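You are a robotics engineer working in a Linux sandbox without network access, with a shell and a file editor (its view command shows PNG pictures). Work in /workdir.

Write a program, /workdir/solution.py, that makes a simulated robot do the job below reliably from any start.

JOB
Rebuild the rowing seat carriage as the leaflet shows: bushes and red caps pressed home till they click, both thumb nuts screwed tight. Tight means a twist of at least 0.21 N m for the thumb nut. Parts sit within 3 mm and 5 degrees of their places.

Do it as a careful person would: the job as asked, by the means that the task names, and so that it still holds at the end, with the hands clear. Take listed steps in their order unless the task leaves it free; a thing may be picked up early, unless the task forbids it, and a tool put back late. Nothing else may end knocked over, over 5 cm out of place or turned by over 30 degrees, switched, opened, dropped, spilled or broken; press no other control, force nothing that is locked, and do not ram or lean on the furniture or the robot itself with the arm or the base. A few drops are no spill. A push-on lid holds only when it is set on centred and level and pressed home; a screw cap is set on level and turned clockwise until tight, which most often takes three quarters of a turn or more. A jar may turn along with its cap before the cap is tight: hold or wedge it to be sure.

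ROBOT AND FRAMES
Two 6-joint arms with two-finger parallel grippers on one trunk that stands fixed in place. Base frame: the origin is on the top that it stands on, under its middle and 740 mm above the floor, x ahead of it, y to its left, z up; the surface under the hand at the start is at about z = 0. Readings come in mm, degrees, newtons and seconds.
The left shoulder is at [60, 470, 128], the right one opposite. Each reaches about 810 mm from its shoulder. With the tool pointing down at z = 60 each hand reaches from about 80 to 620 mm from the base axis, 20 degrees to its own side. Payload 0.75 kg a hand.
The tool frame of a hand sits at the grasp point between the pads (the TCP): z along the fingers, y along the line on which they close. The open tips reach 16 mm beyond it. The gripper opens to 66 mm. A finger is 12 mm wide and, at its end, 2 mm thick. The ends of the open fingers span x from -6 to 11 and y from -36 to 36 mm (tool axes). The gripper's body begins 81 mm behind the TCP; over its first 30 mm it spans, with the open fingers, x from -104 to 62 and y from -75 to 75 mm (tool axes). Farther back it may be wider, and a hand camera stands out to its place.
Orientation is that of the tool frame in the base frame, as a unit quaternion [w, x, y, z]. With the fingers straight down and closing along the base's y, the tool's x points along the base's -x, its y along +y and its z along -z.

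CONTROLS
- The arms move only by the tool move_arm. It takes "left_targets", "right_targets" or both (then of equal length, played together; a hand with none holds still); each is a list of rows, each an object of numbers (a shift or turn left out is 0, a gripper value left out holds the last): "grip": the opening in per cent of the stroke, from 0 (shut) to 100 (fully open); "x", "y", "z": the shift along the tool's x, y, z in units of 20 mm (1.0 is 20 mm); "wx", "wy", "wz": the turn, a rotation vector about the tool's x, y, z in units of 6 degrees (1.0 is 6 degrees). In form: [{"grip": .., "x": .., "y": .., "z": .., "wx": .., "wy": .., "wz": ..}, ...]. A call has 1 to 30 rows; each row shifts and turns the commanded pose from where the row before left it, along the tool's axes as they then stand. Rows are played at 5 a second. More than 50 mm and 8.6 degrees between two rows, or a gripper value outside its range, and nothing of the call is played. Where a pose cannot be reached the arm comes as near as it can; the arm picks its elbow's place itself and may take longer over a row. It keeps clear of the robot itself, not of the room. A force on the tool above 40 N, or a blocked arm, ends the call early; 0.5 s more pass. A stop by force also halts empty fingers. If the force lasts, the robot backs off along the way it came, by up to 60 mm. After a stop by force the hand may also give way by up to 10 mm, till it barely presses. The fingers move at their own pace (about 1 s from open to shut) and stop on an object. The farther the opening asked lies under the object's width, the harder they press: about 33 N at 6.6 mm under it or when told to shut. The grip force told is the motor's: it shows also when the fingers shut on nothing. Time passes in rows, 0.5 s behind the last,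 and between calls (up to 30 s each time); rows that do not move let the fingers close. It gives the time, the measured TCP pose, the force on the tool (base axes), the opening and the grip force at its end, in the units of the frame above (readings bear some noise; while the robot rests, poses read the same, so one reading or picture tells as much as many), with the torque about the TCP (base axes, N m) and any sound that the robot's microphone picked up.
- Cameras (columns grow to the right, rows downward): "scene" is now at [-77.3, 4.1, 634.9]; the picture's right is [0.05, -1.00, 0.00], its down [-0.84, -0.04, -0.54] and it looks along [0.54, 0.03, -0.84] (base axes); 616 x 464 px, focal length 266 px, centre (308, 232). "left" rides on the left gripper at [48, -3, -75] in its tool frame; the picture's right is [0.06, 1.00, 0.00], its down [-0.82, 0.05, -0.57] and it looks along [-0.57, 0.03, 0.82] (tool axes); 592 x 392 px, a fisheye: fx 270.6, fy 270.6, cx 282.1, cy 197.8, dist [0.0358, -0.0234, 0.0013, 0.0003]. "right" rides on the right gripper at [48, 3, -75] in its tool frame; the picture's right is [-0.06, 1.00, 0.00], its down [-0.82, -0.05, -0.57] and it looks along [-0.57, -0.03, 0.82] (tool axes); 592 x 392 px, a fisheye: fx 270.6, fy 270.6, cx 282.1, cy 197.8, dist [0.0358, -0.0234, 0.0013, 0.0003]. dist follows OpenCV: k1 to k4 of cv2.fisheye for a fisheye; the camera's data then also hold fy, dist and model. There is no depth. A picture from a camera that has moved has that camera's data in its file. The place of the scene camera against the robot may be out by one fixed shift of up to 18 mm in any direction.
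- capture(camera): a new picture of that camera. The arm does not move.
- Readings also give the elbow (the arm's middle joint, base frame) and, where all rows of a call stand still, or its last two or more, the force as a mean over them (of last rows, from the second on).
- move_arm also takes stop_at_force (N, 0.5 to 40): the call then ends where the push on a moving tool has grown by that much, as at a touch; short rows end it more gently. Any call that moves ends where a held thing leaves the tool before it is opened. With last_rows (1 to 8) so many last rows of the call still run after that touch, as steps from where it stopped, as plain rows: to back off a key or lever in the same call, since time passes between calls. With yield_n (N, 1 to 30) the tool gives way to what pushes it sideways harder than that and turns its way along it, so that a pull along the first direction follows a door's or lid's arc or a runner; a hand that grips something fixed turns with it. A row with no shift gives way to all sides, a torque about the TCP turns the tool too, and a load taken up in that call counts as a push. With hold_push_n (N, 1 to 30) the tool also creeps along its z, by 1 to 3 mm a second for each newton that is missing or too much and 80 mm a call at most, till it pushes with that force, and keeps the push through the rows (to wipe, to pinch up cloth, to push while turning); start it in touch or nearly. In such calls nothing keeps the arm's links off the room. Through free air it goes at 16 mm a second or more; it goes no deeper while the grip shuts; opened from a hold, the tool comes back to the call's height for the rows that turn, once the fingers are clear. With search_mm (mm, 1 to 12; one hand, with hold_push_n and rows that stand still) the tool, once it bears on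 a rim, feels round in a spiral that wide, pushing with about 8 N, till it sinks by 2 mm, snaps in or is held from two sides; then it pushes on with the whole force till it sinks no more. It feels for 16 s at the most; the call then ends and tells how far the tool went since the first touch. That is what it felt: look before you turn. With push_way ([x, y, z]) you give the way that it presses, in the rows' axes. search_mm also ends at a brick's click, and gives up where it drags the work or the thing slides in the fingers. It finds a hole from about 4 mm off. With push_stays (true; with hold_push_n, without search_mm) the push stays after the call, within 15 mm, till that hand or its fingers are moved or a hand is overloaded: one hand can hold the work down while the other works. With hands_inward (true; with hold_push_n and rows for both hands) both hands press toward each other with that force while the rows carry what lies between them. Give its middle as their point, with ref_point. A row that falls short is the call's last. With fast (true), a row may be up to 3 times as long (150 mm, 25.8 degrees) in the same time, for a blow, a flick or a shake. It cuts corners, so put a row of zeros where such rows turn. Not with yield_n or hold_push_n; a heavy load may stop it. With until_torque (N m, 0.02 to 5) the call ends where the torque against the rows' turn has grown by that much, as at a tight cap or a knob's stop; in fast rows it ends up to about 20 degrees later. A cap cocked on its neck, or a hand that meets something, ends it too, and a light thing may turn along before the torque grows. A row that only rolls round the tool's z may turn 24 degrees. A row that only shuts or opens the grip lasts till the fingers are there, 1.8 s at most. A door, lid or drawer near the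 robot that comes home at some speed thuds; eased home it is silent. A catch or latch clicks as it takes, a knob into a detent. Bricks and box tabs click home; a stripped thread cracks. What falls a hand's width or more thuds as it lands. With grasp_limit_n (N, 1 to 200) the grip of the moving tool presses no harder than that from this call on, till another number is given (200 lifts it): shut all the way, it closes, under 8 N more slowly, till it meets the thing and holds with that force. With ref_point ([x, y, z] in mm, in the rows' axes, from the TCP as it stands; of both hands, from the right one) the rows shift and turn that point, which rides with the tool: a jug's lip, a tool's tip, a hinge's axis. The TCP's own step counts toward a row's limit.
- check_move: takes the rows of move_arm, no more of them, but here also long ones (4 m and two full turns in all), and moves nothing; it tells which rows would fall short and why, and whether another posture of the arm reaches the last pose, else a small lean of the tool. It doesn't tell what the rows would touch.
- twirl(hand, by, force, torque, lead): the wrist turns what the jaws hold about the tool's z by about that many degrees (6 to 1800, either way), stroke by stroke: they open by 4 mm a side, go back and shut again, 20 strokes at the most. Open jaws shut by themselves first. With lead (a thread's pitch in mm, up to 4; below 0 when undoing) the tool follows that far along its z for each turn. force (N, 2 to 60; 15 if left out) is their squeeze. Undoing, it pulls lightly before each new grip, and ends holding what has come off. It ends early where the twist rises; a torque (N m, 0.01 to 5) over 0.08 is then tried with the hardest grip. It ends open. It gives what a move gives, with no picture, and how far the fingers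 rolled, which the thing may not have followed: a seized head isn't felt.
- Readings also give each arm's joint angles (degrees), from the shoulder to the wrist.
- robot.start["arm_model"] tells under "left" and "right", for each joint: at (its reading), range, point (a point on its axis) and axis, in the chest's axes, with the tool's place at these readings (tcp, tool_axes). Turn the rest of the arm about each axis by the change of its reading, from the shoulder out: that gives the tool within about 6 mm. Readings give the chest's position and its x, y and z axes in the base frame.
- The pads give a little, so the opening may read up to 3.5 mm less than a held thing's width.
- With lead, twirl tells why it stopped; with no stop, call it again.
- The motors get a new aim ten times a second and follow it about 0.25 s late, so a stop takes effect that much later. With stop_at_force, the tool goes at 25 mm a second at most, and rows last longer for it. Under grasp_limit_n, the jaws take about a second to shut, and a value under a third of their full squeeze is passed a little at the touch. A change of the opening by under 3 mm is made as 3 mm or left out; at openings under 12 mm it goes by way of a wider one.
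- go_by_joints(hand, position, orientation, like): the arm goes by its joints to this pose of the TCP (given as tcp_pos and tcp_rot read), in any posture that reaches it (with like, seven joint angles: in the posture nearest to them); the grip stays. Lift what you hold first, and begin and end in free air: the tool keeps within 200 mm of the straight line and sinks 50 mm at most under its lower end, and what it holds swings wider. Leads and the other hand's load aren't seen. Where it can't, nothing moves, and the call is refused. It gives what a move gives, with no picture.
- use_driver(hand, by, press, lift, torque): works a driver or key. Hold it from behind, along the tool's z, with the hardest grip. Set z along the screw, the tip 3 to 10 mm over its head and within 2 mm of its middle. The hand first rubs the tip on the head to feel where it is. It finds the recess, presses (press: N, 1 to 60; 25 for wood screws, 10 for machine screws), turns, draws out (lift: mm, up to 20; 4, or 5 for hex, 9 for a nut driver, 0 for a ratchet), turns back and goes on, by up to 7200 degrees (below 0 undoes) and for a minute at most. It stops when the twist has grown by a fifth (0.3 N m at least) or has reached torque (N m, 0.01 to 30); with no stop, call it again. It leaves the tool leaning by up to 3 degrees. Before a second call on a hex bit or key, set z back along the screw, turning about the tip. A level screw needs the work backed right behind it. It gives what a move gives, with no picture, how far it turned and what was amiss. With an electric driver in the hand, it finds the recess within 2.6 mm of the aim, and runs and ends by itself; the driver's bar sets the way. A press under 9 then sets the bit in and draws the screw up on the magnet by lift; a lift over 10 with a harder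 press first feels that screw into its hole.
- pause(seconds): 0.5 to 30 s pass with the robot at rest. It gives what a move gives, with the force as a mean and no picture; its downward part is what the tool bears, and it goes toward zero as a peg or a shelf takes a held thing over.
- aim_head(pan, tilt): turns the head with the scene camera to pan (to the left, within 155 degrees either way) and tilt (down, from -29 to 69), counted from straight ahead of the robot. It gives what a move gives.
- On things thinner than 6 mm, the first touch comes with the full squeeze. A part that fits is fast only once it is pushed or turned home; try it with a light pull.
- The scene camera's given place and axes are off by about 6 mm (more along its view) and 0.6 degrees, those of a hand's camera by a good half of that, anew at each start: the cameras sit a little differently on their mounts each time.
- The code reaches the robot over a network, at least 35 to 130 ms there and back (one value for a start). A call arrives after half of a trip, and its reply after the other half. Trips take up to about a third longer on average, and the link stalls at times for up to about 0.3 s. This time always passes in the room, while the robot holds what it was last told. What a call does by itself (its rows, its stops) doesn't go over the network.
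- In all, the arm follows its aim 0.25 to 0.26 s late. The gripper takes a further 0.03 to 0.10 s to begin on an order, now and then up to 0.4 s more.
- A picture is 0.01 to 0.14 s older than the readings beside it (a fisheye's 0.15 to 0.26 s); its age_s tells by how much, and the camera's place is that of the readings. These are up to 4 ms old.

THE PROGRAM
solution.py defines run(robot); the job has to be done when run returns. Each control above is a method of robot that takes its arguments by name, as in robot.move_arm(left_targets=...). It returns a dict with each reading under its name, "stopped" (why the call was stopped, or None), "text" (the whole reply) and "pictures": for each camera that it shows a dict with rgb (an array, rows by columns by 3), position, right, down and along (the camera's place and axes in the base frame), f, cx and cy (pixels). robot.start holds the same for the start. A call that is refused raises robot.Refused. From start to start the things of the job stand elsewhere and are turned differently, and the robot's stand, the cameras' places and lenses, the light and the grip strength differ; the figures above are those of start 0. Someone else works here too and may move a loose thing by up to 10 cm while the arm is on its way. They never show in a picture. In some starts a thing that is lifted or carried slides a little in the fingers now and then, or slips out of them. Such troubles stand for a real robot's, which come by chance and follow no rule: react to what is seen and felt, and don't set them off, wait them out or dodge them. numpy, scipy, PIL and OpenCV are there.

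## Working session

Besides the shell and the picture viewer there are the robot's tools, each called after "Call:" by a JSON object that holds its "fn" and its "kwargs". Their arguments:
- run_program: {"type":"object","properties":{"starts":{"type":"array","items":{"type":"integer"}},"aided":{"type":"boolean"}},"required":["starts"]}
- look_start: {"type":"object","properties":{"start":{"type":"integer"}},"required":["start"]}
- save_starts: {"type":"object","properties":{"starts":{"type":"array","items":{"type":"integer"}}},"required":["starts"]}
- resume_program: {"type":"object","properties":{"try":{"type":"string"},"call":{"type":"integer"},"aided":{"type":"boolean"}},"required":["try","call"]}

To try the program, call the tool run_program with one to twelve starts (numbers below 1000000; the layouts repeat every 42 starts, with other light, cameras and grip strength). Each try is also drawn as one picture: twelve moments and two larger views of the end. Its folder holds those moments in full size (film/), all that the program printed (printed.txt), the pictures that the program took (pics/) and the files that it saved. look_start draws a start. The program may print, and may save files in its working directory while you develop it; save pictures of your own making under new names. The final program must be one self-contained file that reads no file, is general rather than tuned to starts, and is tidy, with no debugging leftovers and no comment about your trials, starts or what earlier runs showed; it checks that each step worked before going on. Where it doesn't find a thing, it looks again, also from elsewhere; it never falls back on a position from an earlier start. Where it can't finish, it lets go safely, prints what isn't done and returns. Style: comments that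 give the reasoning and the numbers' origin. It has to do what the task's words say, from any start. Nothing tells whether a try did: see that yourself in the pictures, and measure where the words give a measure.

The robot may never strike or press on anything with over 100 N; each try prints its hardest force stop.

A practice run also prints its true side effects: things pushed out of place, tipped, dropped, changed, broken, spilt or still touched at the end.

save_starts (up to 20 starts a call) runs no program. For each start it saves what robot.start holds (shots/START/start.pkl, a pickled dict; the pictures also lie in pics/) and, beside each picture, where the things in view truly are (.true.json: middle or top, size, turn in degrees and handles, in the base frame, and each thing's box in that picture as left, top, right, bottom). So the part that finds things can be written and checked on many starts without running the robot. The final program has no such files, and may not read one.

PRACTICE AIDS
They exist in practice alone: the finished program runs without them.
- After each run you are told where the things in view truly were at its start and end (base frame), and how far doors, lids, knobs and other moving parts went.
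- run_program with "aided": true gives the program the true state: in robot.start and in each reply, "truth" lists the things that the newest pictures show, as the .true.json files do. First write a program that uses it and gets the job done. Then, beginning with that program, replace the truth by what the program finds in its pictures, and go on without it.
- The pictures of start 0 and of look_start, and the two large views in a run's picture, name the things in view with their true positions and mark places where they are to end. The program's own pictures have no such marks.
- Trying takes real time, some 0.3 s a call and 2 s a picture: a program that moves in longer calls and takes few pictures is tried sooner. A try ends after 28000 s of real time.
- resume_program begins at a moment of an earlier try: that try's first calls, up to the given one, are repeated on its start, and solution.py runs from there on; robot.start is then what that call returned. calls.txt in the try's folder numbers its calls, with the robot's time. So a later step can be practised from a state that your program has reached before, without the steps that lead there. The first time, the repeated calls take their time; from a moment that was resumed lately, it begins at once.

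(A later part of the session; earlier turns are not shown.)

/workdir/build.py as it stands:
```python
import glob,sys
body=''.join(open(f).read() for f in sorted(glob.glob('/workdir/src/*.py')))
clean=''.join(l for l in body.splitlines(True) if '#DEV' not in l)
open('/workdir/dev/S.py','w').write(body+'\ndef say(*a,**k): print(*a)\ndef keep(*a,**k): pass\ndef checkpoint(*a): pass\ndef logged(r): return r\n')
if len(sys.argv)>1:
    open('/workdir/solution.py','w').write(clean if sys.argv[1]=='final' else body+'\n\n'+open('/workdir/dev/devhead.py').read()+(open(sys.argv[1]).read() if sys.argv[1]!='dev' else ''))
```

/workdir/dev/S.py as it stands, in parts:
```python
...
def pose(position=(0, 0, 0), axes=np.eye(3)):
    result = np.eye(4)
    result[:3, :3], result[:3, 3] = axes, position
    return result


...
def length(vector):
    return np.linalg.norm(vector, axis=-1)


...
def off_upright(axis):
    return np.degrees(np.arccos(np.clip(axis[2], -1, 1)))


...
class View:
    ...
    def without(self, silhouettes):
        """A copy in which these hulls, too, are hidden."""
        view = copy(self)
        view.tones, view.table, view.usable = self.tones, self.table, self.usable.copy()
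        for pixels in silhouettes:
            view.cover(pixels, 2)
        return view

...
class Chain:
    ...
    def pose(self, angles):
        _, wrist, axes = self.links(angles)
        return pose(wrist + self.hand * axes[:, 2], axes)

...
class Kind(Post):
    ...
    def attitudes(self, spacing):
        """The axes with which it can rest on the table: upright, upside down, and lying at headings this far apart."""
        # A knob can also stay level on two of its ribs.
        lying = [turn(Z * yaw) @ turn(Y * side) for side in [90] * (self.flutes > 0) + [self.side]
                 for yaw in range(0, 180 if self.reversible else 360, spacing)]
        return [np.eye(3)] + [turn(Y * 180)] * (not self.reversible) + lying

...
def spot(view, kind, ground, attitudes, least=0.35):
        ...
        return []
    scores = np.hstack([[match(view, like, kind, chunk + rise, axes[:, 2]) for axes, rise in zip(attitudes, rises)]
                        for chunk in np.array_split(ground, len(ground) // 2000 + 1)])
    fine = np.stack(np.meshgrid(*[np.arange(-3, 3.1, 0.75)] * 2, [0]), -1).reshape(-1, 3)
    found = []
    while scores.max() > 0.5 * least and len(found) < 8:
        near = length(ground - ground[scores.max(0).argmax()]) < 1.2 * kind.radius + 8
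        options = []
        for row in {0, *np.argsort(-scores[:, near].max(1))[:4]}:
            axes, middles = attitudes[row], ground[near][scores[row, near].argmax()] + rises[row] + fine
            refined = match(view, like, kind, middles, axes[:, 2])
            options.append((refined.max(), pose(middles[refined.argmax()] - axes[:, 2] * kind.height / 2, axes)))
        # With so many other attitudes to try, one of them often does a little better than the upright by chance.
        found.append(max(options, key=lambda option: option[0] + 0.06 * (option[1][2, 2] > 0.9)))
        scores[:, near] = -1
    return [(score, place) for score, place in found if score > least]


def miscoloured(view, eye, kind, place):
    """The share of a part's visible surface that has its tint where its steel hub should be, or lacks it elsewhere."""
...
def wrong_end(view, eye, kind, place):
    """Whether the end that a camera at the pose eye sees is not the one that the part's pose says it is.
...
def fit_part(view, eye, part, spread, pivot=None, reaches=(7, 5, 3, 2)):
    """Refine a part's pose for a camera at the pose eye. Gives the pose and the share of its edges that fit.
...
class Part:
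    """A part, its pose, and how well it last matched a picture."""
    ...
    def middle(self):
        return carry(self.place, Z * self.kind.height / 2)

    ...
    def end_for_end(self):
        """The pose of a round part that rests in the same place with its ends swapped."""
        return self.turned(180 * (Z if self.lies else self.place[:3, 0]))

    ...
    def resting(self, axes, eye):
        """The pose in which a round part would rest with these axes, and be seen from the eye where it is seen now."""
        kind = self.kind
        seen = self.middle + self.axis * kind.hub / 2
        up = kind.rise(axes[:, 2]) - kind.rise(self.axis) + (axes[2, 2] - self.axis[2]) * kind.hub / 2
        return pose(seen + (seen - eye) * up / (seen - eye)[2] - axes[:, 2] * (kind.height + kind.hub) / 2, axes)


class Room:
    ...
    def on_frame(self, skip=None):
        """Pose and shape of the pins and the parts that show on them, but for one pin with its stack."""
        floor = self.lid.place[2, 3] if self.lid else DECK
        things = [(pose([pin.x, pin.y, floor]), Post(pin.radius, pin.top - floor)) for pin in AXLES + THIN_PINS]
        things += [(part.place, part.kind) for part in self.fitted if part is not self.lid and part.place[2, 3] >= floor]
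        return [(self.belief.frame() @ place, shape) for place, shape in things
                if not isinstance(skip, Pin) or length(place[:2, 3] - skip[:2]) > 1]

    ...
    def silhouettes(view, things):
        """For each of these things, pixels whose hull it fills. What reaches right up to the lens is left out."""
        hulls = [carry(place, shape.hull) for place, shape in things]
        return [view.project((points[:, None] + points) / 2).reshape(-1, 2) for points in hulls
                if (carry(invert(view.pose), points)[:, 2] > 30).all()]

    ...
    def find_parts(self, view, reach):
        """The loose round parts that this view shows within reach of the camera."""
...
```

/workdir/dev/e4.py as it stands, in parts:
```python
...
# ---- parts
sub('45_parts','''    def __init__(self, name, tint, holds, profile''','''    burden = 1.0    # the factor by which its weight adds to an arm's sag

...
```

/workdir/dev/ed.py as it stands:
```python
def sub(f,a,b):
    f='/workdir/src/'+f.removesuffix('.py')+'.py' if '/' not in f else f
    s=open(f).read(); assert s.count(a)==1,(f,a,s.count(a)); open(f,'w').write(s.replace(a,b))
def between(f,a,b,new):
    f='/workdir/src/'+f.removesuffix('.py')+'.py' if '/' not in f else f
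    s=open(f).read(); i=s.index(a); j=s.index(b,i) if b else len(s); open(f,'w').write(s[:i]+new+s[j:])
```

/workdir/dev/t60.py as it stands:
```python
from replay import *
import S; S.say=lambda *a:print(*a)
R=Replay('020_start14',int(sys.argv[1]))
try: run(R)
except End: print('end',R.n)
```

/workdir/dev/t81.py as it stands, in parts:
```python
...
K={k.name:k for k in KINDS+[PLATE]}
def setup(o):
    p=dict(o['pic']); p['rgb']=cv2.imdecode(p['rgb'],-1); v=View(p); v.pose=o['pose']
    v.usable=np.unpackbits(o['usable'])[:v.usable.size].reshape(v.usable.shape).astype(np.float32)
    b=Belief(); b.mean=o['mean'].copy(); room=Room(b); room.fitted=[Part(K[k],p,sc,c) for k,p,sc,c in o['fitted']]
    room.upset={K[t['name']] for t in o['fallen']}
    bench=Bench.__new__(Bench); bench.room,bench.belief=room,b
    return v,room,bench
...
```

View /workdir/tmp/a.png

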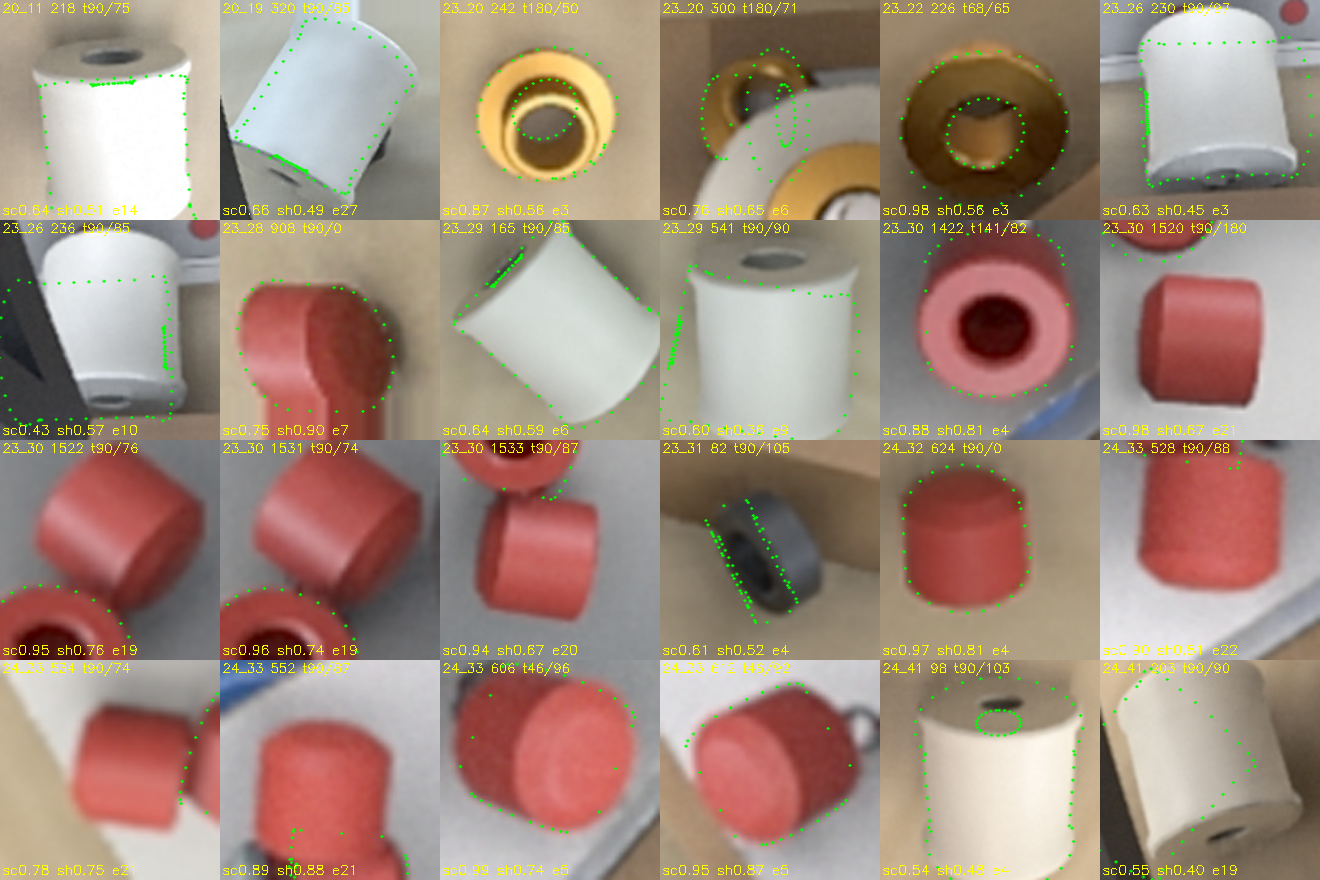

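```bash
cd /workdir/dev; cat > e.py <<'E'
from ed import *
sub('45_parts','''        for row in {0, *np.argsort(-scores[:, near].max(1))[:4]}:''','''        for row in {0, min(1, len(rises) - 1), *np.argsort(-scores[:, near].max(1))[:4]}:''')
sub('45_parts','''        # With so many other attitudes to try, one of them often does a little better than the upright by chance.
        found.append(max(options, key=lambda option: option[0] + 0.06 * (option[1][2, 2] > 0.9)))
''','''        # Of so many ways to lie, one often does a little better by chance than the right way to stand.
        found.append(max(options, key=lambda option: option[0] + np.interp(option[1][2, 2], [-1, 0, 0.5, 1], [0.05, 0, 0, 0.06])))
''')
E
python3 e.py; cd ..; python3 build.py; cd dev; cat > t87.py <<'E'
# every start's fit, for fallen and upright parts of the upset kinds
from t81 import *
def one(o):
    v,room,_=setup(o); seen=room.find_parts(v,320); out=[]; w=v.without(room.silhouettes(v,room.on_frame()))
    for t in o['things']:
        kind=K[t['name']]
        if kind not in room.upset or length(t['middle']-v.pose[:3,3])>230 or t['middle'][2]>125 or (t['tilt']<20 and t['middle'][2]>26): continue
        near=[p for p in seen if p.kind is kind and min((u for u in o['things'] if u['name']==t['name']),key=lambda u:length(p.middle-u['middle'])) is t and length(p.middle[:2]-t['middle'][:2])<22]
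        if not near: continue
        p=max(near,key=lambda p:p.score); F=[]
        for place in [p.place,p.end_for_end()]+[p.resting(a,v.pose[:3,3]) for a in kind.attitudes(30)]:
            st=Part(kind,place)
            pl,sh=fit_part(w,v.pose,st,[4,4,2,6,6,12] if st.lies else [4,4,2,.3,.3,10 if kind.flutes else 0]); q=Part(kind,pl)
            if kind.hub: sh-=2*max(miscoloured(w,v.pose,kind,pl)-.1,0)
            if wrong_end(w,v.pose,kind,pl): sh/=2
            F.append((sh,off_upright(q.axis),length(q.middle-t['middle']),st.lies,pl))
        out.append(dict(run=o['run'],n=o['n'],kind=kind.name,tilt=t['tilt'],true=t['middle'],score=p.score,F=F))
    return out
if __name__=='__main__':
    from multiprocessing import Pool
    O=[o for o in pickle.load(open('/workdir/tmp/fallen.pkl','rb')) if o['cam']!='scene']
    with Pool(2) as P: R=sum(P.map(one,O,2),[])
    pickle.dump(R,open('/workdir/tmp/allfits.pkl','wb'))
E
time python3 t87.py; cat > t88.py <<'E'
import pickle,collections,numpy as np
R=pickle.load(open('/workdir/tmp/allfits.pkl','rb'))
def cur(F):
    b=F[0]
    if F[1][0]>b[0]+.04: b=F[1]
    o=max(F[2:],key=lambda f:f[0])
    return o if b[0]<.72 and o[0]>b[0]+.12 else b
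def flat(pen,keep): return lambda F:max(enumerate(F),key=lambda x:x[1][0]-pen*x[1][3]+keep*(x[0]==0))[1]
for name,pick in [('cur',cur)]+[(f'flat {p} {k}',flat(p,k)) for p in(0,.04,.08,.12) for k in(0,.04)]:
    C=collections.defaultdict(lambda:np.zeros(3,int))
    for r in R:
        f=pick(r['F']); rev=r['kind'] in('spacer ring','spacer sleeve','guide roller')
        good=(abs(f[1]-r['tilt'])<15 or rev and abs(180-f[1]-r['tilt'])<15) and f[2]<9; acc=f[0]>(.6 if f[3] else .45)
        C[r['kind'][-6:],'up' if r['tilt']<20 else 'dn' if r['tilt']>155 else 'li'][0 if good and acc else 2 if acc else 1]+=1
    print(name.ljust(14),sum(C.values()),*[f'{k[0]}-{k[1]}:{v[0]}/{v[1]}/{v[2]}' for k,v in sorted(C.items())])
E
python3 t88.py
```

```text
cur            [262  32  23] e bush-dn:11/1/2 e bush-li:21/1/0 e bush-up:5/0/0 mb nut-dn:23/7/2 mb nut-li:34/6/4 mb nut-up:0/0/1 r ring-li:9/1/1 r ring-up:3/0/0 roller-dn:6/0/0 roller-li:41/15/1 roller-up:1/0/0 sh cap-dn:20/1/3 sh cap-li:80/0/9 sh cap-up:6/0/0 sleeve-li:2/0/0
flat 0 0       [261  25  31] e bush-dn:11/0/3 e bush-li:22/0/0 e bush-up:4/0/1 mb nut-dn:23/5/4 mb nut-li:32/6/6 mb nut-up:1/0/0 r ring-li:9/1/1 r ring-up:3/0/0 roller-dn:6/0/0 roller-li:44/12/1 roller-up:1/0/0 sh cap-dn:16/1/7 sh cap-li:82/0/7 sh cap-up:5/0/1 sleeve-li:2/0/0
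flat 0 0.04    [260  26  31] e bush-dn:11/0/3 e bush-li:22/0/0 e bush-up:4/0/1 mb nut-dn:23/5/4 mb nut-li:32/6/6 mb nut-up:1/0/0 r ring-li:9/1/1 r ring-up:3/0/0 roller-dn:6/0/0 roller-li:43/13/1 roller-up:1/0/0 sh cap-dn:15/1/8 sh cap-li:82/0/7 sh cap-up:6/0/0 sleeve-li:2/0/0
flat 0.04 0    [264  25  28] e bush-dn:11/0/3 e bush-li:22/0/0 e bush-up:4/0/1 mb nut-dn:23/5/4 mb nut-li:32/6/6 mb nut-up:1/0/0 r ring-li:9/1/1 r ring-up:3/0/0 roller-dn:6/0/0 roller-li:44/12/1 roller-up:1/0/0 sh cap-dn:18/1/5 sh cap-li:82/0/7 sh cap-up:6/0/0 sleeve-li:2/0/0
flat 0.04 0.04 [264  26  27] e bush-dn:11/0/3 e bush-li:22/0/0 e bush-up:5/0/0 mb nut-dn:23/5/4 mb nut-li:32/6/6 mb nut-up:1/0/0 r ring-li:9/1/1 r ring-up:3/0/0 roller-dn:6/0/0 roller-li:43/13/1 roller-up:1/0/0 sh cap-dn:19/1/4 sh cap-li:81/0/8 sh cap-up:6/0/0 sleeve-li:2/0/0
flat 0.08 0    [264  25  28] e bush-dn:11/0/3 e bush-li:21/0/1 e bush-up:5/0/0 mb nut-dn:23/5/4 mb nut-li:32/6/6 mb nut-up:1/0/0 r ring-li:9/1/1 r ring-up:3/0/0 roller-dn:6/0/0 roller-li:44/12/1 roller-up:1/0/0 sh cap-dn:19/1/4 sh cap-li:81/0/8 sh cap-up:6/0/0 sleeve-li:2/0/0
flat 0.08 0.04 [264  26  27] e bush-dn:11/0/3 e bush-li:21/0/1 e bush-up:5/0/0 mb nut-dn:23/5/4 mb nut-li:32/6/6 mb nut-up:1/0/0 r ring-li:9/1/1 r ring-up:3/0/0 roller-dn:6/0/0 roller-li:43/13/1 roller-up:1/0/0 sh cap-dn:20/1/3 sh cap-li:81/0/8 sh cap-up:6/0/0 sleeve-li:2/0/0
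flat 0.12 0    [264  25  28] e bush-dn:11/0/3 e bush-li:21/0/1 e bush-up:5/0/0 mb nut-dn:23/5/4 mb nut-li:32/6/6 mb nut-up:1/0/0 r ring-li:9/1/1 r ring-up:3/0/0 roller-dn:6/0/0 roller-li:44/12/1 roller-up:1/0/0 sh cap-dn:20/1/3 sh cap-li:80/0/9 sh cap-up:6/0/0 sleeve-li:2/0/0
flat 0.12 0.04 [263  26  28] e bush-dn:11/0/3 e bush-li:21/0/1 e bush-up:5/0/0 mb nut-dn:23/5/4 mb nut-li:32/6/6 mb nut-up:1/0/0 r ring-li:9/1/1 r ring-up:3/0/0 roller-dn:6/0/0 roller-li:43/13/1 roller-up:1/0/0 sh cap-dn:20/1/3 sh cap-li:80/0/9 sh cap-up:6/0/0 sleeve-li:2/0/0
real	5m15.595s
user	9m53.774s
sys	0m30.299s
```

```bash
cd /workdir; python3 build.py; (cd dev; python3 t60.py 60 | tail -2 | cut -c1-200); python3 build.py dev; rm -rf src_run025; cp -r src src_run025
```

```text
   near 0.7941176470588235 [-1.08 -0.25 -1.03  0.    0.01 -0.  ]
end 60
```

Call:
{"fn": "run_program", "kwargs": {"starts": [27,33,38,41,42,43,44,45,46,47,48,49], "aided": true}}

```text
start 27: the program ran to its end; ended at 987 s after 567 calls; force stops 1, the hardest at 40 N; side effects: none; picture: runs/025_start27/film.png
truly, at the start (base frame, mm): side plate middle [444.0, -386.0, 25.0], turned 97.0 degrees; spacer ring middle [485.0, 100.0, 4.0], turned -159.0 degrees; seat roller middle [107.0, 251.0, 25.0], turned -102.0 degrees; guide roller middle [232.0, 178.0, 11.0], turned -132.0 degrees; spacer sleeve middle [504.0, 247.0, 20.0], turned -129.0 degrees; spacer ring middle [429.0, 102.0, 4.0], turned -65.0 degrees; seat roller middle [334.0, 114.0, 25.0], turned 105.0 degrees; guide roller middle [275.0, 306.0, 11.0], turned 15.0 degrees; spacer sleeve middle [433.0, 37.0, 20.0], turned -19.0 degrees; bronze bush middle [487.0, -75.0, 8.0], turned -77.0 degrees; thumb nut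 middle [194.0, -363.0, 13.0], turned 37.0 degrees; push cap middle [284.0, -255.0, 8.0], turned -53.0 degrees; bronze bush middle [485.0, -164.0, 8.0], turned -133.0 degrees; thumb nut middle [202.0, -290.0, 13.0], turned 63.0 degrees; push cap middle [253.0, -342.0, 8.0], turned 83.0 degrees; carriage frame middle [317.0, -80.0, 55.0], turned -90.0 degrees
truly, at the end (base frame, mm): side plate middle [317.0, -80.0, 102.0], turned -90.0 degrees; seat roller middle [330.0, -150.0, 61.0], turned -38.0 degrees; guide roller middle [280.0, -44.0, 39.0], turned 166.0 degrees; spacer sleeve middle [280.0, -44.0, 70.0], turned 81.0 degrees; seat roller middle [330.0, -10.0, 61.0], turned 2.0 degrees; guide roller middle [280.0, -115.0, 39.0], turned -114.0 degrees; spacer sleeve middle [280.0, -116.0, 70.0], turned 35.0 degrees; thumb nut middle [330.0, -150.0, 107.0], turned 140.0 degrees; push cap middle [280.0, -116.0, 103.0], turned 40.0 degrees; thumb nut middle [330.0, -10.0, 107.0], turned 2.0 degrees; push cap middle [280.0, -44.0, 103.0], turned 8.0 degrees; yellow plate middle [405.0, 472.0, 59.0], turned 93.0 degrees; green plate middle [405.0, 564.0, 65.0], turned -97.0 degrees; blue plate middle [405.0, 380.0, 53.0], turned 91.0 degrees; star nut middle [405.0, 426.0, 38.0], turned 0.0 degrees; rubber washer middle [405.0, 518.0, 36.0], turned 90.0 degrees

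start 33: the program ran to its end; ended at 908 s after 555 calls; force stops 1, the hardest at 44 N; side effects: none; picture: runs/025_start33/film.png
truly, at the start (base frame, mm): side plate middle [382.0, -403.0, 23.0], turned 25.0 degrees; spacer ring middle [312.0, 62.0, 4.0], turned 31.0 degrees; seat roller middle [376.0, 51.0, 25.0], turned 162.0 degrees; guide roller middle [20.0, 209.0, 11.0], turned -148.0 degrees; spacer sleeve middle [114.0, -184.0, 20.0], turned -153.0 degrees; spacer ring middle [166.0, 213.0, 4.0], turned -63.0 degrees; seat roller middle [317.0, 272.0, 25.0], turned 5.0 degrees; guide roller middle [235.0, 214.0, 11.0], turned -51.0 degrees; spacer sleeve middle [384.0, -94.0, 20.0], turned 59.0 degrees; bronze bush middle [361.0, -24.0, 8.0], turned 39.0 degrees; thumb nut middle [166.0, -276.0, 13.0], turned -42.0 degrees; push cap middle [28.0, -181.0, 8.0], turned 13.0 degrees; bronze bush middle [341.0, 208.0, 8.0], turned -33.0 degrees; thumb nut middle [368.0, -139.0, 13.0], turned 170.0 degrees; push cap middle [315.0, -232.0, 8.0], turned 134.0 degrees; carriage frame middle [217.0, -80.0, 55.0], turned -90.0 degrees
truly, at the end (base frame, mm): side plate middle [217.0, -80.0, 102.0], turned -90.0 degrees; seat roller middle [230.0, -10.0, 61.0], turned 20.0 degrees; guide roller middle [180.0, -43.0, 39.0], turned 150.0 degrees; spacer sleeve middle [180.0, -43.0, 70.0], turned 164.0 degrees; seat roller middle [230.0, -149.0, 61.0], turned -33.0 degrees; guide roller middle [180.0, -115.0, 39.0], turned -176.0 degrees; thumb nut middle [230.0, -150.0, 107.0], turned 76.0 degrees; push cap middle [180.0, -44.0, 103.0], turned -125.0 degrees; bronze bush middle [230.0, -149.0, 82.0], turned -26.0 degrees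; thumb nut middle [230.0, -10.0, 107.0], turned 0.0 degrees; push cap middle [180.0, -116.0, 103.0], turned 104.0 degrees; yellow plate middle [305.0, 472.0, 59.0], turned 93.0 degrees; green plate middle [305.0, 564.0, 65.0], turned -98.0 degrees; blue plate middle [305.0, 380.0, 53.0], turned 90.0 degrees; star nut middle [305.0, 426.0, 38.0], turned 0.0 degrees; rubber washer middle [305.0, 518.0, 36.0], turned 90.0 degrees

start 38: the program ran to its end; ended at 1029 s after 623 calls; force stops 1, the hardest at 42 N; side effects: none; picture: runs/025_start38/film.png
truly, at the start (base frame, mm): side plate middle [430.0, -411.0, 22.0], turned -93.0 degrees; spacer ring middle [158.0, 138.0, 4.0], turned 79.0 degrees; seat roller middle [-8.0, 211.0, 25.0], turned 85.0 degrees; guide roller middle [365.0, 168.0, 11.0], turned -52.0 degrees; spacer sleeve middle [170.0, 180.0, 20.0], turned -109.0 degrees; spacer ring middle [443.0, 207.0, 4.0], turned -15.0 degrees; seat roller middle [239.0, 162.0, 25.0], turned -134.0 degrees; guide roller middle [314.0, 296.0, 11.0], turned 65.0 degrees; spacer sleeve middle [415.0, -230.0, 20.0], turned 23.0 degrees; bronze bush middle [586.0, 173.0, 8.0], turned 47.0 degrees; thumb nut middle [205.0, -265.0, 13.0], turned -59.0 degrees; push cap middle [134.0, -173.0, 8.0], turned -27.0 degrees; bronze bush middle [433.0, -48.0, 8.0], turned -140.0 degrees; thumb nut middle [211.0, -422.0, 13.0], turned -175.0 degrees; push cap middle [66.0, -214.0, 8.0], turned 83.0 degrees; carriage frame middle [267.0, -80.0, 55.0], turned -90.0 degrees
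truly, at the end (base frame, mm): side plate middle [267.0, -80.0, 102.0], turned -90.0 degrees; seat roller middle [280.0, -10.0, 61.0], turned 13.0 degrees; guide roller middle [230.0, -44.0, 39.0], turned -161.0 degrees; spacer sleeve middle [231.0, -116.0, 70.0], turned -160.0 degrees; seat roller middle [280.0, -150.0, 61.0], turned -150.0 degrees; guide roller middle [230.0, -115.0, 39.0], turned 127.0 degrees; thumb nut middle [280.0, -150.0, 107.0], turned 59.0 degrees; push cap middle [230.0, -116.0, 103.0], turned -44.0 degrees; bronze bush middle [280.0, -10.0, 82.0], turned 73.0 degrees; thumb nut middle [280.0, -10.0, 107.0], turned 0.0 degrees; push cap middle [230.0, -44.0, 103.0], turned -36.0 degrees; yellow plate middle [355.0, 472.0, 59.0], turned 93.0 degrees; green plate middle [355.0, 564.0, 65.0], turned -97.0 degrees; blue plate middle [355.0, 380.0, 53.0], turned 91.0 degrees; star nut middle [355.0, 426.0, 38.0], turned 0.0 degrees; rubber washer middle [355.0, 518.0, 36.0], turned 90.0 degrees

start 41: the program ran to its end; ended at 1527 s after 766 calls; force stops 0; side effects: none; picture: runs/025_start41/film.png
truly, at the start (base frame, mm): side plate middle [448.0, -446.0, 20.0], turned -47.0 degrees; spacer ring middle [150.0, 5.0, 4.0], turned -43.0 degrees; seat roller middle [178.0, -100.0, 25.0], turned -26.0 degrees; guide roller middle [270.0, 97.0, 11.0], turned 163.0 degrees; spacer sleeve middle [451.0, -73.0, 20.0], turned -3.0 degrees; spacer ring middle [404.0, 134.0, 4.0], turned 25.0 degrees; seat roller middle [112.0, 177.0, 25.0], turned 45.0 degrees; guide roller middle [174.0, 84.0, 11.0], turned -84.0 degrees; spacer sleeve middle [396.0, 190.0, 20.0], turned -104.0 degrees; bronze bush middle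 [222.0, 334.0, 8.0], turned 79.0 degrees; thumb nut middle [259.0, -276.0, 13.0], turned 107.0 degrees; push cap middle [74.0, -112.0, 8.0], turned 166.0 degrees; bronze bush middle [419.0, 60.0, 8.0], turned 156.0 degrees; thumb nut middle [178.0, -333.0, 13.0], turned -56.0 degrees; push cap middle [383.0, -320.0, 8.0], turned 120.0 degrees; carriage frame middle [317.0, -80.0, 55.0], turned -90.0 degrees
truly, at the end (base frame, mm): side plate middle [316.0, -79.0, 102.0], turned -90.0 degrees; guide roller middle [279.0, -115.0, 39.0], turned 74.0 degrees; seat roller middle [329.0, -149.0, 61.0], turned 99.0 degrees; guide roller middle [280.0, -44.0, 39.0], turned -144.0 degrees; spacer sleeve middle [280.0, -115.0, 70.0], turned -153.0 degrees; thumb nut middle [52.0, -35.0, 15.0], turned -37.0 degrees; push cap middle [74.0, -112.0, 8.0], turned 166.0 degrees; thumb nut middle [330.0, -10.0, 107.0], turned 136.0 degrees; push cap middle [383.0, -320.0, 8.0], turned 120.0 degrees; yellow plate middle [405.0, 472.0, 59.0], turned 93.0 degrees; green plate middle [405.0, 564.0, 65.0], turned -98.0 degrees; blue plate middle [405.0, 380.0, 53.0], turned 90.0 degrees; star nut middle [405.0, 426.0, 38.0], turned 0.0 degrees; rubber washer middle [405.0, 518.0, 36.0], turned 90.0 degrees; dumbbell bar middle [255.0, 730.0, 92.0], turned -90.0 degrees; white plate middle [405.0, 610.0, 48.0], turned -90.0 degrees
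Stopped: no thumb nut is found within reach. Not done: thumb nut, push cap, push cap.

start 42: the program ran to its end; ended at 358 s after 209 calls; force stops 1, the hardest at 44 N; side effects: none; picture: runs/025_start42/film.png
truly, at the start (base frame, mm): side plate middle [385.0, -385.0, 26.0], turned -174.0 degrees; spacer ring middle [251.0, 77.0, 4.0], turned 8.0 degrees; seat roller middle [418.0, 88.0, 25.0], turned 82.0 degrees; guide roller middle [205.0, 165.0, 11.0], turned 173.0 degrees; spacer sleeve middle [91.0, 181.0, 20.0], turned -4.0 degrees; spacer ring middle [318.0, 59.0, 4.0], turned -110.0 degrees; seat roller middle [512.0, 197.0, 25.0], turned -59.0 degrees; guide roller middle [454.0, 9.0, 11.0], turned 9.0 degrees; spacer sleeve middle [212.0, 361.0, 20.0], turned 169.0 degrees; bronze bush middle [452.0, -138.0, 8.0], turned -17.0 degrees; thumb nut middle [285.0, -249.0, 13.0], turned -8.0 degrees; push cap middle [196.0, -63.0, 8.0], turned 121.0 degrees; bronze bush middle [441.0, 278.0, 8.0], turned -39.0 degrees; thumb nut middle [366.0, -227.0, 13.0], turned -76.0 degrees; push cap middle [169.0, -313.0, 8.0], turned -83.0 degrees; carriage frame middle [317.0, -80.0, 55.0], turned -90.0 degrees
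truly, at the end (base frame, mm): side plate middle [385.0, -385.0, 26.0], turned -174.0 degrees; spacer ring middle [331.0, -9.0, 32.0], turned -140.0 degrees; seat roller middle [330.0, -10.0, 61.0], turned -20.0 degrees; guide roller middle [226.0, 213.0, 11.0], turned 173.0 degrees; spacer sleeve middle [91.0, 181.0, 20.0], turned -4.0 degrees; seat roller middle [330.0, -150.0, 61.0], turned -58.0 degrees; guide roller middle [454.0, 9.0, 11.0], turned 9.0 degrees; spacer sleeve middle [212.0, 361.0, 20.0], turned 169.0 degrees; bronze bush middle [330.0, -10.0, 82.0], turned -143.0 degrees; thumb nut middle [285.0, -249.0, 13.0], turned -8.0 degrees; push cap middle [196.0, -63.0, 8.0], turned 121.0 degrees; bronze bush middle [330.0, -150.0, 82.0], turned -59.0 degrees; thumb nut middle [366.0, -227.0, 13.0], turned -76.0 degrees; push cap middle [169.0, -313.0, 8.0], turned -83.0 degrees; carriage frame middle [318.0, -80.0, 55.0], turned -90.0 degrees; blue plate middle [405.0, 380.0, 53.0], turned 91.0 degrees
CRASH

start 43: the program ran to its end; ended at 776 s after 492 calls; force stops 2, the hardest at 45 N; side effects: none; picture: runs/025_start43/film.png
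truly, at the start (base frame, mm): side plate middle [416.0, -518.0, 22.0], turned 111.0 degrees; spacer ring middle [216.0, -25.0, 4.0], turned -59.0 degrees; seat roller middle [94.0, -139.0, 25.0], turned -43.0 degrees; guide roller middle [426.0, 122.0, 11.0], turned 84.0 degrees; spacer sleeve middle [180.0, -145.0, 20.0], turned 41.0 degrees; spacer ring middle [297.0, 140.0, 4.0], turned -24.0 degrees; seat roller middle [183.0, 262.0, 25.0], turned -15.0 degrees; guide roller middle [323.0, -28.0, 11.0], turned -76.0 degrees; spacer sleeve middle [484.0, 125.0, 20.0], turned -78.0 degrees; bronze bush middle [272.0, 28.0, 8.0], turned 135.0 degrees; thumb nut middle [222.0, -532.0, 13.0], turned 109.0 degrees; push cap middle [221.0, -367.0, 8.0], turned 45.0 degrees; bronze bush middle [439.0, -306.0, 8.0], turned -174.0 degrees; thumb nut middle [436.0, -194.0, 13.0], turned 55.0 degrees; push cap middle [283.0, -467.0, 8.0], turned -131.0 degrees; blue plate middle [355.0, 280.0, 53.0], turned 90.0 degrees
truly, at the end (base frame, mm): side plate middle [267.0, -179.0, 102.0], turned -90.0 degrees; seat roller middle [280.0, -109.0, 61.0], turned -147.0 degrees; guide roller middle [230.0, -215.0, 39.0], turned -9.0 degrees; seat roller middle [280.0, -249.0, 61.0], turned 16.0 degrees; guide roller middle [230.0, -143.0, 39.0], turned -121.0 degrees; spacer sleeve middle [230.0, -215.0, 70.0], turned 3.0 degrees; thumb nut middle [280.0, -110.0, 107.0], turned -145.0 degrees; push cap middle [230.0, -215.0, 103.0], turned 59.0 degrees; thumb nut middle [280.0, -250.0, 107.0], turned 150.0 degrees; push cap middle [230.0, -143.0, 103.0], turned -176.0 degrees; dumbbell bar middle [205.0, 630.0, 92.0], turned -90.0 degrees; green plate middle [355.0, 464.0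, 65.0], turned -98.0 degrees; white plate middle [355.0, 510.0, 48.0], turned -90.0 degrees; yellow plate middle [355.0, 372.0, 59.0], turned 93.0 degrees; rubber washer middle [355.0, 418.0, 36.0], turned 90.0 degrees; star nut middle [355.0, 326.0, 38.0], turned 0.0 degrees

start 44: the program ran to its end; ended at 931 s after 550 calls; force stops 1, the hardest at 40 N; side effects: none; picture: runs/025_start44/film.png
truly, at the start (base frame, mm): side plate middle [403.0, -436.0, 20.0], turned 19.0 degrees; spacer ring middle [48.0, 90.0, 4.0], turned -20.0 degrees; seat roller middle [456.0, 271.0, 25.0], turned -154.0 degrees; guide roller middle [246.0, 99.0, 11.0], turned 29.0 degrees; spacer sleeve middle [114.0, -101.0, 20.0], turned -122.0 degrees; spacer ring middle [250.0, 167.0, 4.0], turned -73.0 degrees; seat roller middle [389.0, 4.0, 25.0], turned -166.0 degrees; guide roller middle [223.0, 270.0, 11.0], turned -46.0 degrees; spacer sleeve middle [304.0, 254.0, 20.0], turned -16.0 degrees; bronze bush middle [417.0, 108.0, 8.0], turned -172.0 degrees; thumb nut middle [235.0, -434.0, 13.0], turned -80.0 degrees; push cap middle [102.0, -167.0, 8.0], turned -69.0 degrees; bronze bush middle [410.0, -138.0, 8.0], turned 123.0 degrees; thumb nut middle [137.0, -237.0, 13.0], turned -156.0 degrees; push cap middle [444.0, -201.0, 8.0], turned 30.0 degrees; carriage frame middle [267.0, -80.0, 55.0], turned -90.0 degrees
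truly, at the end (base frame, mm): side plate middle [267.0, -79.0, 102.0], turned -90.0 degrees; seat roller middle [281.0, -150.0, 61.0], turned 147.0 degrees; guide roller middle [231.0, -116.0, 39.0], turned 46.0 degrees; seat roller middle [281.0, -10.0, 61.0], turned -166.0 degrees; guide roller middle [230.0, -44.0, 39.0], turned -161.0 degrees; spacer sleeve middle [230.0, -116.0, 70.0], turned -95.0 degrees; thumb nut middle [280.0, -10.0, 107.0], turned 109.0 degrees; push cap middle [230.0, -43.0, 103.0], turned 170.0 degrees; bronze bush middle [281.0, -10.0, 82.0], turned -1.0 degrees; thumb nut middle [280.0, -150.0, 107.0], turned -72.0 degrees; push cap middle [230.0, -115.0, 103.0], turned -70.0 degrees; yellow plate middle [355.0, 472.0, 59.0], turned 93.0 degrees; green plate middle [355.0, 564.0, 65.0], turned -97.0 degrees; blue plate middle [355.0, 380.0, 53.0], turned 91.0 degrees; star nut middle [355.0, 426.0, 38.0], turned 0.0 degrees; rubber washer middle [355.0, 518.0, 36.0], turned 90.0 degrees

start 45: the program ran to its end; ended at 407 s after 240 calls; force stops 1, the hardest at 42 N; side effects: none; picture: runs/025_start45/film.png
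truly, at the start (base frame, mm): side plate middle [430.0, -360.0, 25.0], turned 103.0 degrees; spacer ring middle [332.0, 90.0, 4.0], turned 57.0 degrees; seat roller middle [393.0, 114.0, 25.0], turned -64.0 degrees; guide roller middle [191.0, 200.0, 11.0], turned -174.0 degrees; spacer sleeve middle [335.0, 186.0, 20.0], turned 0.0 degrees; spacer ring middle [153.0, -43.0, 4.0], turned 11.0 degrees; seat roller middle [273.0, 318.0, 25.0], turned 44.0 degrees; guide roller middle [248.0, 249.0, 11.0], turned -97.0 degrees; spacer sleeve middle [382.0, 207.0, 20.0], turned -113.0 degrees; bronze bush middle [486.0, -87.0, 8.0], turned 4.0 degrees; thumb nut middle [221.0, -464.0, 13.0], turned 75.0 degrees; push cap middle [296.0, -442.0, 8.0], turned -35.0 degrees; bronze bush middle [442.0, -37.0, 8.0], turned 76.0 degrees; thumb nut middle [175.0, -215.0, 13.0], turned -71.0 degrees; push cap middle [428.0, -158.0, 8.0], turned -80.0 degrees; carriage frame middle [317.0, -80.0, 55.0], turned -90.0 degrees
truly, at the end (base frame, mm): side plate middle [430.0, -360.0, 25.0], turned 103.0 degrees; spacer ring middle [331.0, -149.0, 32.0], turned 4.0 degrees; seat roller middle [330.0, -9.0, 61.0], turned 118.0 degrees; guide roller middle [205.0, 262.0, 11.0], turned -175.0 degrees; spacer sleeve middle [335.0, 186.0, 20.0], turned 0.0 degrees; spacer ring middle [330.0, -9.0, 32.0], turned 179.0 degrees; seat roller middle [330.0, -149.0, 61.0], turned 32.0 degrees; guide roller middle [197.0, 58.0, 11.0], turned -109.0 degrees; spacer sleeve middle [382.0, 207.0, 20.0], turned -113.0 degrees; bronze bush middle [330.0, -9.0, 82.0], turned 30.0 degrees; thumb nut middle [221.0, -464.0, 13.0], turned 75.0 degrees; push cap middle [296.0, -442.0, 8.0], turned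 -35.0 degrees; bronze bush middle [330.0, -149.0, 82.0], turned -26.0 degrees; thumb nut middle [175.0, -215.0, 13.0], turned -71.0 degrees; push cap middle [428.0, -158.0, 8.0], turned -80.0 degrees; blue plate middle [405.0, 380.0, 53.0], turned 90.0 degrees
CRASH

start 46: the program ran to its end; ended at 1003 s after 620 calls; force stops 1, the hardest at 44 N; side effects: none; picture: runs/025_start46/film.png
truly, at the start (base frame, mm): side plate middle [363.0, -373.0, 23.0], turned 85.0 degrees; spacer ring middle [490.0, 247.0, 4.0], turned -12.0 degrees; seat roller middle [269.0, 234.0, 25.0], turned 67.0 degrees; guide roller middle [331.0, 297.0, 11.0], turned 174.0 degrees; spacer sleeve middle [470.0, 183.0, 20.0], turned -100.0 degrees; spacer ring middle [455.0, 309.0, 4.0], turned -85.0 degrees; seat roller middle [394.0, 156.0, 25.0], turned 70.0 degrees; guide roller middle [361.0, 81.0, 11.0], turned -160.0 degrees; spacer sleeve middle [254.0, 75.0, 20.0], turned 38.0 degrees; bronze bush middle [240.0, 149.0, 8.0], turned -128.0 degrees; thumb nut middle [171.0, -279.0, 13.0], turned -126.0 degrees; push cap middle [199.0, -108.0, 8.0], turned -25.0 degrees; bronze bush middle [198.0, 6.0, 8.0], turned 168.0 degrees; thumb nut middle [212.0, -223.0, 13.0], turned -112.0 degrees; push cap middle [194.0, -333.0, 8.0], turned 8.0 degrees; carriage frame middle [317.0, -80.0, 55.0], turned -90.0 degrees
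truly, at the end (base frame, mm): side plate middle [318.0, -80.0, 102.0], turned -90.0 degrees; spacer ring middle [330.0, -150.0, 32.0], turned -59.0 degrees; seat roller middle [330.0, -150.0, 61.0], turned 51.0 degrees; guide roller middle [280.0, -115.0, 39.0], turned 71.0 degrees; spacer sleeve middle [280.0, -115.0, 70.0], turned -160.0 degrees; guide roller middle [280.0, -43.0, 39.0], turned 102.0 degrees; spacer sleeve middle [280.0, -43.0, 70.0], turned 72.0 degrees; thumb nut middle [330.0, -150.0, 107.0], turned -46.0 degrees; push cap middle [280.0, -116.0, 103.0], turned 36.0 degrees; thumb nut middle [330.0, -10.0, 107.0], turned 89.0 degrees; push cap middle [280.0, -44.0, 103.0], turned -99.0 degrees; yellow plate middle [405.0, 472.0, 59.0], turned 93.0 degrees; green plate middle [405.0, 564.0, 65.0], turned -97.0 degrees; blue plate middle [405.0, 380.0, 53.0], turned 91.0 degrees; star nut middle [405.0, 426.0, 38.0], turned 0.0 degrees; rubber washer middle [405.0, 518.0, 36.0], turned 90.0 degrees

start 47: the program ran to its end; ended at 196 s after 102 calls; force stops 0; side effects: none; picture: runs/025_start47/film.png
truly, at the start (base frame, mm): side plate middle [365.0, -420.0, 22.0], turned -67.0 degrees; spacer ring middle [134.0, 281.0, 4.0], turned 164.0 degrees; seat roller middle [403.0, 265.0, 25.0], turned -153.0 degrees; guide roller middle [406.0, 191.0, 11.0], turned -45.0 degrees; spacer sleeve middle [472.0, -81.0, 20.0], turned -13.0 degrees; spacer ring middle [137.0, 24.0, 4.0], turned -143.0 degrees; seat roller middle [405.0, 102.0, 25.0], turned -41.0 degrees; guide roller middle [64.0, 219.0, 11.0], turned 139.0 degrees; spacer sleeve middle [424.0, 32.0, 20.0], turned -175.0 degrees; bronze bush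 middle [257.0, 347.0, 8.0], turned 84.0 degrees; thumb nut middle [470.0, 11.0, 13.0], turned -34.0 degrees; push cap middle [559.0, -343.0, 8.0], turned -96.0 degrees; bronze bush middle [495.0, 317.0, 8.0], turned 1.0 degrees; thumb nut middle [473.0, -128.0, 13.0], turned 50.0 degrees; push cap middle [120.0, -296.0, 8.0], turned -5.0 degrees; carriage frame middle [317.0, -80.0, 55.0], turned -90.0 degrees
truly, at the end (base frame, mm): side plate middle [365.0, -420.0, 22.0], turned -67.0 degrees; spacer ring middle [330.0, -151.0, 32.0], turned 156.0 degrees; seat roller middle [221.0, 93.0, 25.0], turned 178.0 degrees; guide roller middle [406.0, 191.0, 11.0], turned -45.0 degrees; spacer sleeve middle [472.0, -81.0, 20.0], turned -13.0 degrees; spacer ring middle [330.0, -10.0, 32.0], turned 47.0 degrees; seat roller middle [405.0, 102.0, 25.0], turned -41.0 degrees; guide roller middle [64.0, 219.0, 11.0], turned 139.0 degrees; spacer sleeve middle [424.0, 32.0, 20.0], turned -175.0 degrees; bronze bush middle [257.0, 347.0, 8.0], turned 84.0 degrees; thumb nut middle [470.0, 11.0, 13.0], turned -34.0 degrees; push cap middle [559.0, -343.0, 8.0], turned -96.0 degrees; bronze bush middle [495.0, 317.0, 8.0], turned 1.0 degrees; thumb nut middle [473.0, -128.0, 13.0], turned 50.0 degrees; push cap middle [120.0, -296.0, 8.0], turned -5.0 degrees; carriage frame middle [317.0, -80.0, 55.0], turned -90.0 degrees
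CRASH

start 48: the program ran to its end; ended at 1184 s after 695 calls; force stops 1, the hardest at 43 N; side effects: none; picture: runs/025_start48/film.png
truly, at the start (base frame, mm): side plate middle [243.0, -409.0, 11.0], turned -38.0 degrees; spacer ring middle [340.0, 131.0, 4.0], turned -140.0 degrees; seat roller middle [471.0, 89.0, 25.0], turned -143.0 degrees; guide roller middle [183.0, 69.0, 11.0], turned 130.0 degrees; spacer sleeve middle [224.0, 163.0, 20.0], turned -54.0 degrees; spacer ring middle [281.0, 259.0, 4.0], turned 120.0 degrees; seat roller middle [449.0, -33.0, 25.0], turned -159.0 degrees; guide roller middle [331.0, 316.0, 11.0], turned 77.0 degrees; spacer sleeve middle [176.0, 170.0, 20.0], turned 140.0 degrees; bronze bush middle [573.0, 252.0, 8.0], turned -6.0 degrees; thumb nut middle [313.0, 74.0, 13.0], turned 48.0 degrees; push cap middle [238.0, -222.0, 8.0], turned 76.0 degrees; bronze bush middle [480.0, 199.0, 8.0], turned -168.0 degrees; thumb nut middle [145.0, -110.0, 13.0], turned -117.0 degrees; push cap middle [428.0, -167.0, 8.0], turned 46.0 degrees; carriage frame middle [317.0, -80.0, 55.0], turned -90.0 degrees
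truly, at the end (base frame, mm): side plate middle [317.0, -80.0, 102.0], turned -90.0 degrees; seat roller middle [330.0, -150.0, 61.0], turned -56.0 degrees; guide roller middle [280.0, -44.0, 39.0], turned 71.0 degrees; spacer sleeve middle [280.0, -44.0, 70.0], turned 158.0 degrees; spacer ring middle [331.0, -150.0, 32.0], turned 90.0 degrees; seat roller middle [330.0, -9.0, 61.0], turned 47.0 degrees; guide roller middle [281.0, -115.0, 39.0], turned -28.0 degrees; thumb nut middle [330.0, -149.0, 107.0], turned 151.0 degrees; push cap middle [280.0, -44.0, 103.0], turned 119.0 degrees; thumb nut middle [330.0, -9.0, 107.0], turned 33.0 degrees; push cap middle [280.0, -116.0, 103.0], turned -26.0 degrees; yellow plate middle [405.0, 472.0, 59.0], turned 93.0 degrees; green plate middle [405.0, 564.0, 65.0], turned -97.0 degrees; blue plate middle [405.0, 380.0, 53.0], turned 91.0 degrees; star nut middle [405.0, 426.0, 38.0], turned 0.0 degrees; rubber washer middle [405.0, 518.0, 36.0], turned 90.0 degrees

start 49: the program ran to its end; ended at 233 s after 122 calls; force stops 0; side effects: none; picture: runs/025_start49/film.png
truly, at the start (base frame, mm): side plate middle [289.0, -448.0, 19.0], turned -57.0 degrees; spacer ring middle [376.0, 254.0, 4.0], turned -118.0 degrees; seat roller middle [221.0, 356.0, 25.0], turned -64.0 degrees; guide roller middle [98.0, 198.0, 11.0], turned -73.0 degrees; spacer sleeve middle [189.0, 252.0, 20.0], turned -159.0 degrees; spacer ring middle [195.0, -35.0, 4.0], turned 0.0 degrees; seat roller middle [448.0, -6.0, 25.0], turned -12.0 degrees; guide roller middle [618.0, 270.0, 11.0], turned -99.0 degrees; spacer sleeve middle [383.0, 99.0, 20.0], turned 140.0 degrees; bronze bush middle [398.0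, 183.0, 8.0], turned 61.0 degrees; thumb nut middle [213.0, -138.0, 13.0], turned -22.0 degrees; push cap middle [241.0, -491.0, 8.0], turned -105.0 degrees; bronze bush middle [263.0, 204.0, 8.0], turned 30.0 degrees; thumb nut middle [119.0, -39.0, 13.0], turned 124.0 degrees; push cap middle [176.0, -302.0, 8.0], turned -108.0 degrees; carriage frame middle [317.0, -80.0, 55.0], turned -90.0 degrees
truly, at the end (base frame, mm): side plate middle [289.0, -448.0, 19.0], turned -57.0 degrees; spacer ring middle [331.0, -150.0, 32.0], turned -127.0 degrees; seat roller middle [330.0, -11.0, 61.0], turned 166.0 degrees; guide roller middle [98.0, 198.0, 11.0], turned -73.0 degrees; spacer sleeve middle [189.0, 252.0, 20.0], turned -159.0 degrees; seat roller middle [448.0, -6.0, 25.0], turned -12.0 degrees; guide roller middle [618.0, 270.0, 11.0], turned -99.0 degrees; spacer sleeve middle [383.0, 99.0, 20.0], turned 140.0 degrees; bronze bush middle [398.0, 183.0, 8.0], turned 61.0 degrees; thumb nut middle [213.0, -138.0, 13.0], turned -22.0 degrees; push cap middle [241.0, -491.0, 8.0], turned -105.0 degrees; bronze bush middle [263.0, 204.0, 8.0], turned 30.0 degrees; thumb nut middle [119.0, -39.0, 13.0], turned 124.0 degrees; push cap middle [176.0, -302.0, 8.0], turned -108.0 degrees; carriage leaflet middle [612.0, -125.0, 133.0], turned -84.0 degrees; carriage frame middle [317.0, -80.0, 55.0], turned -90.0 degrees
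CRASH
```

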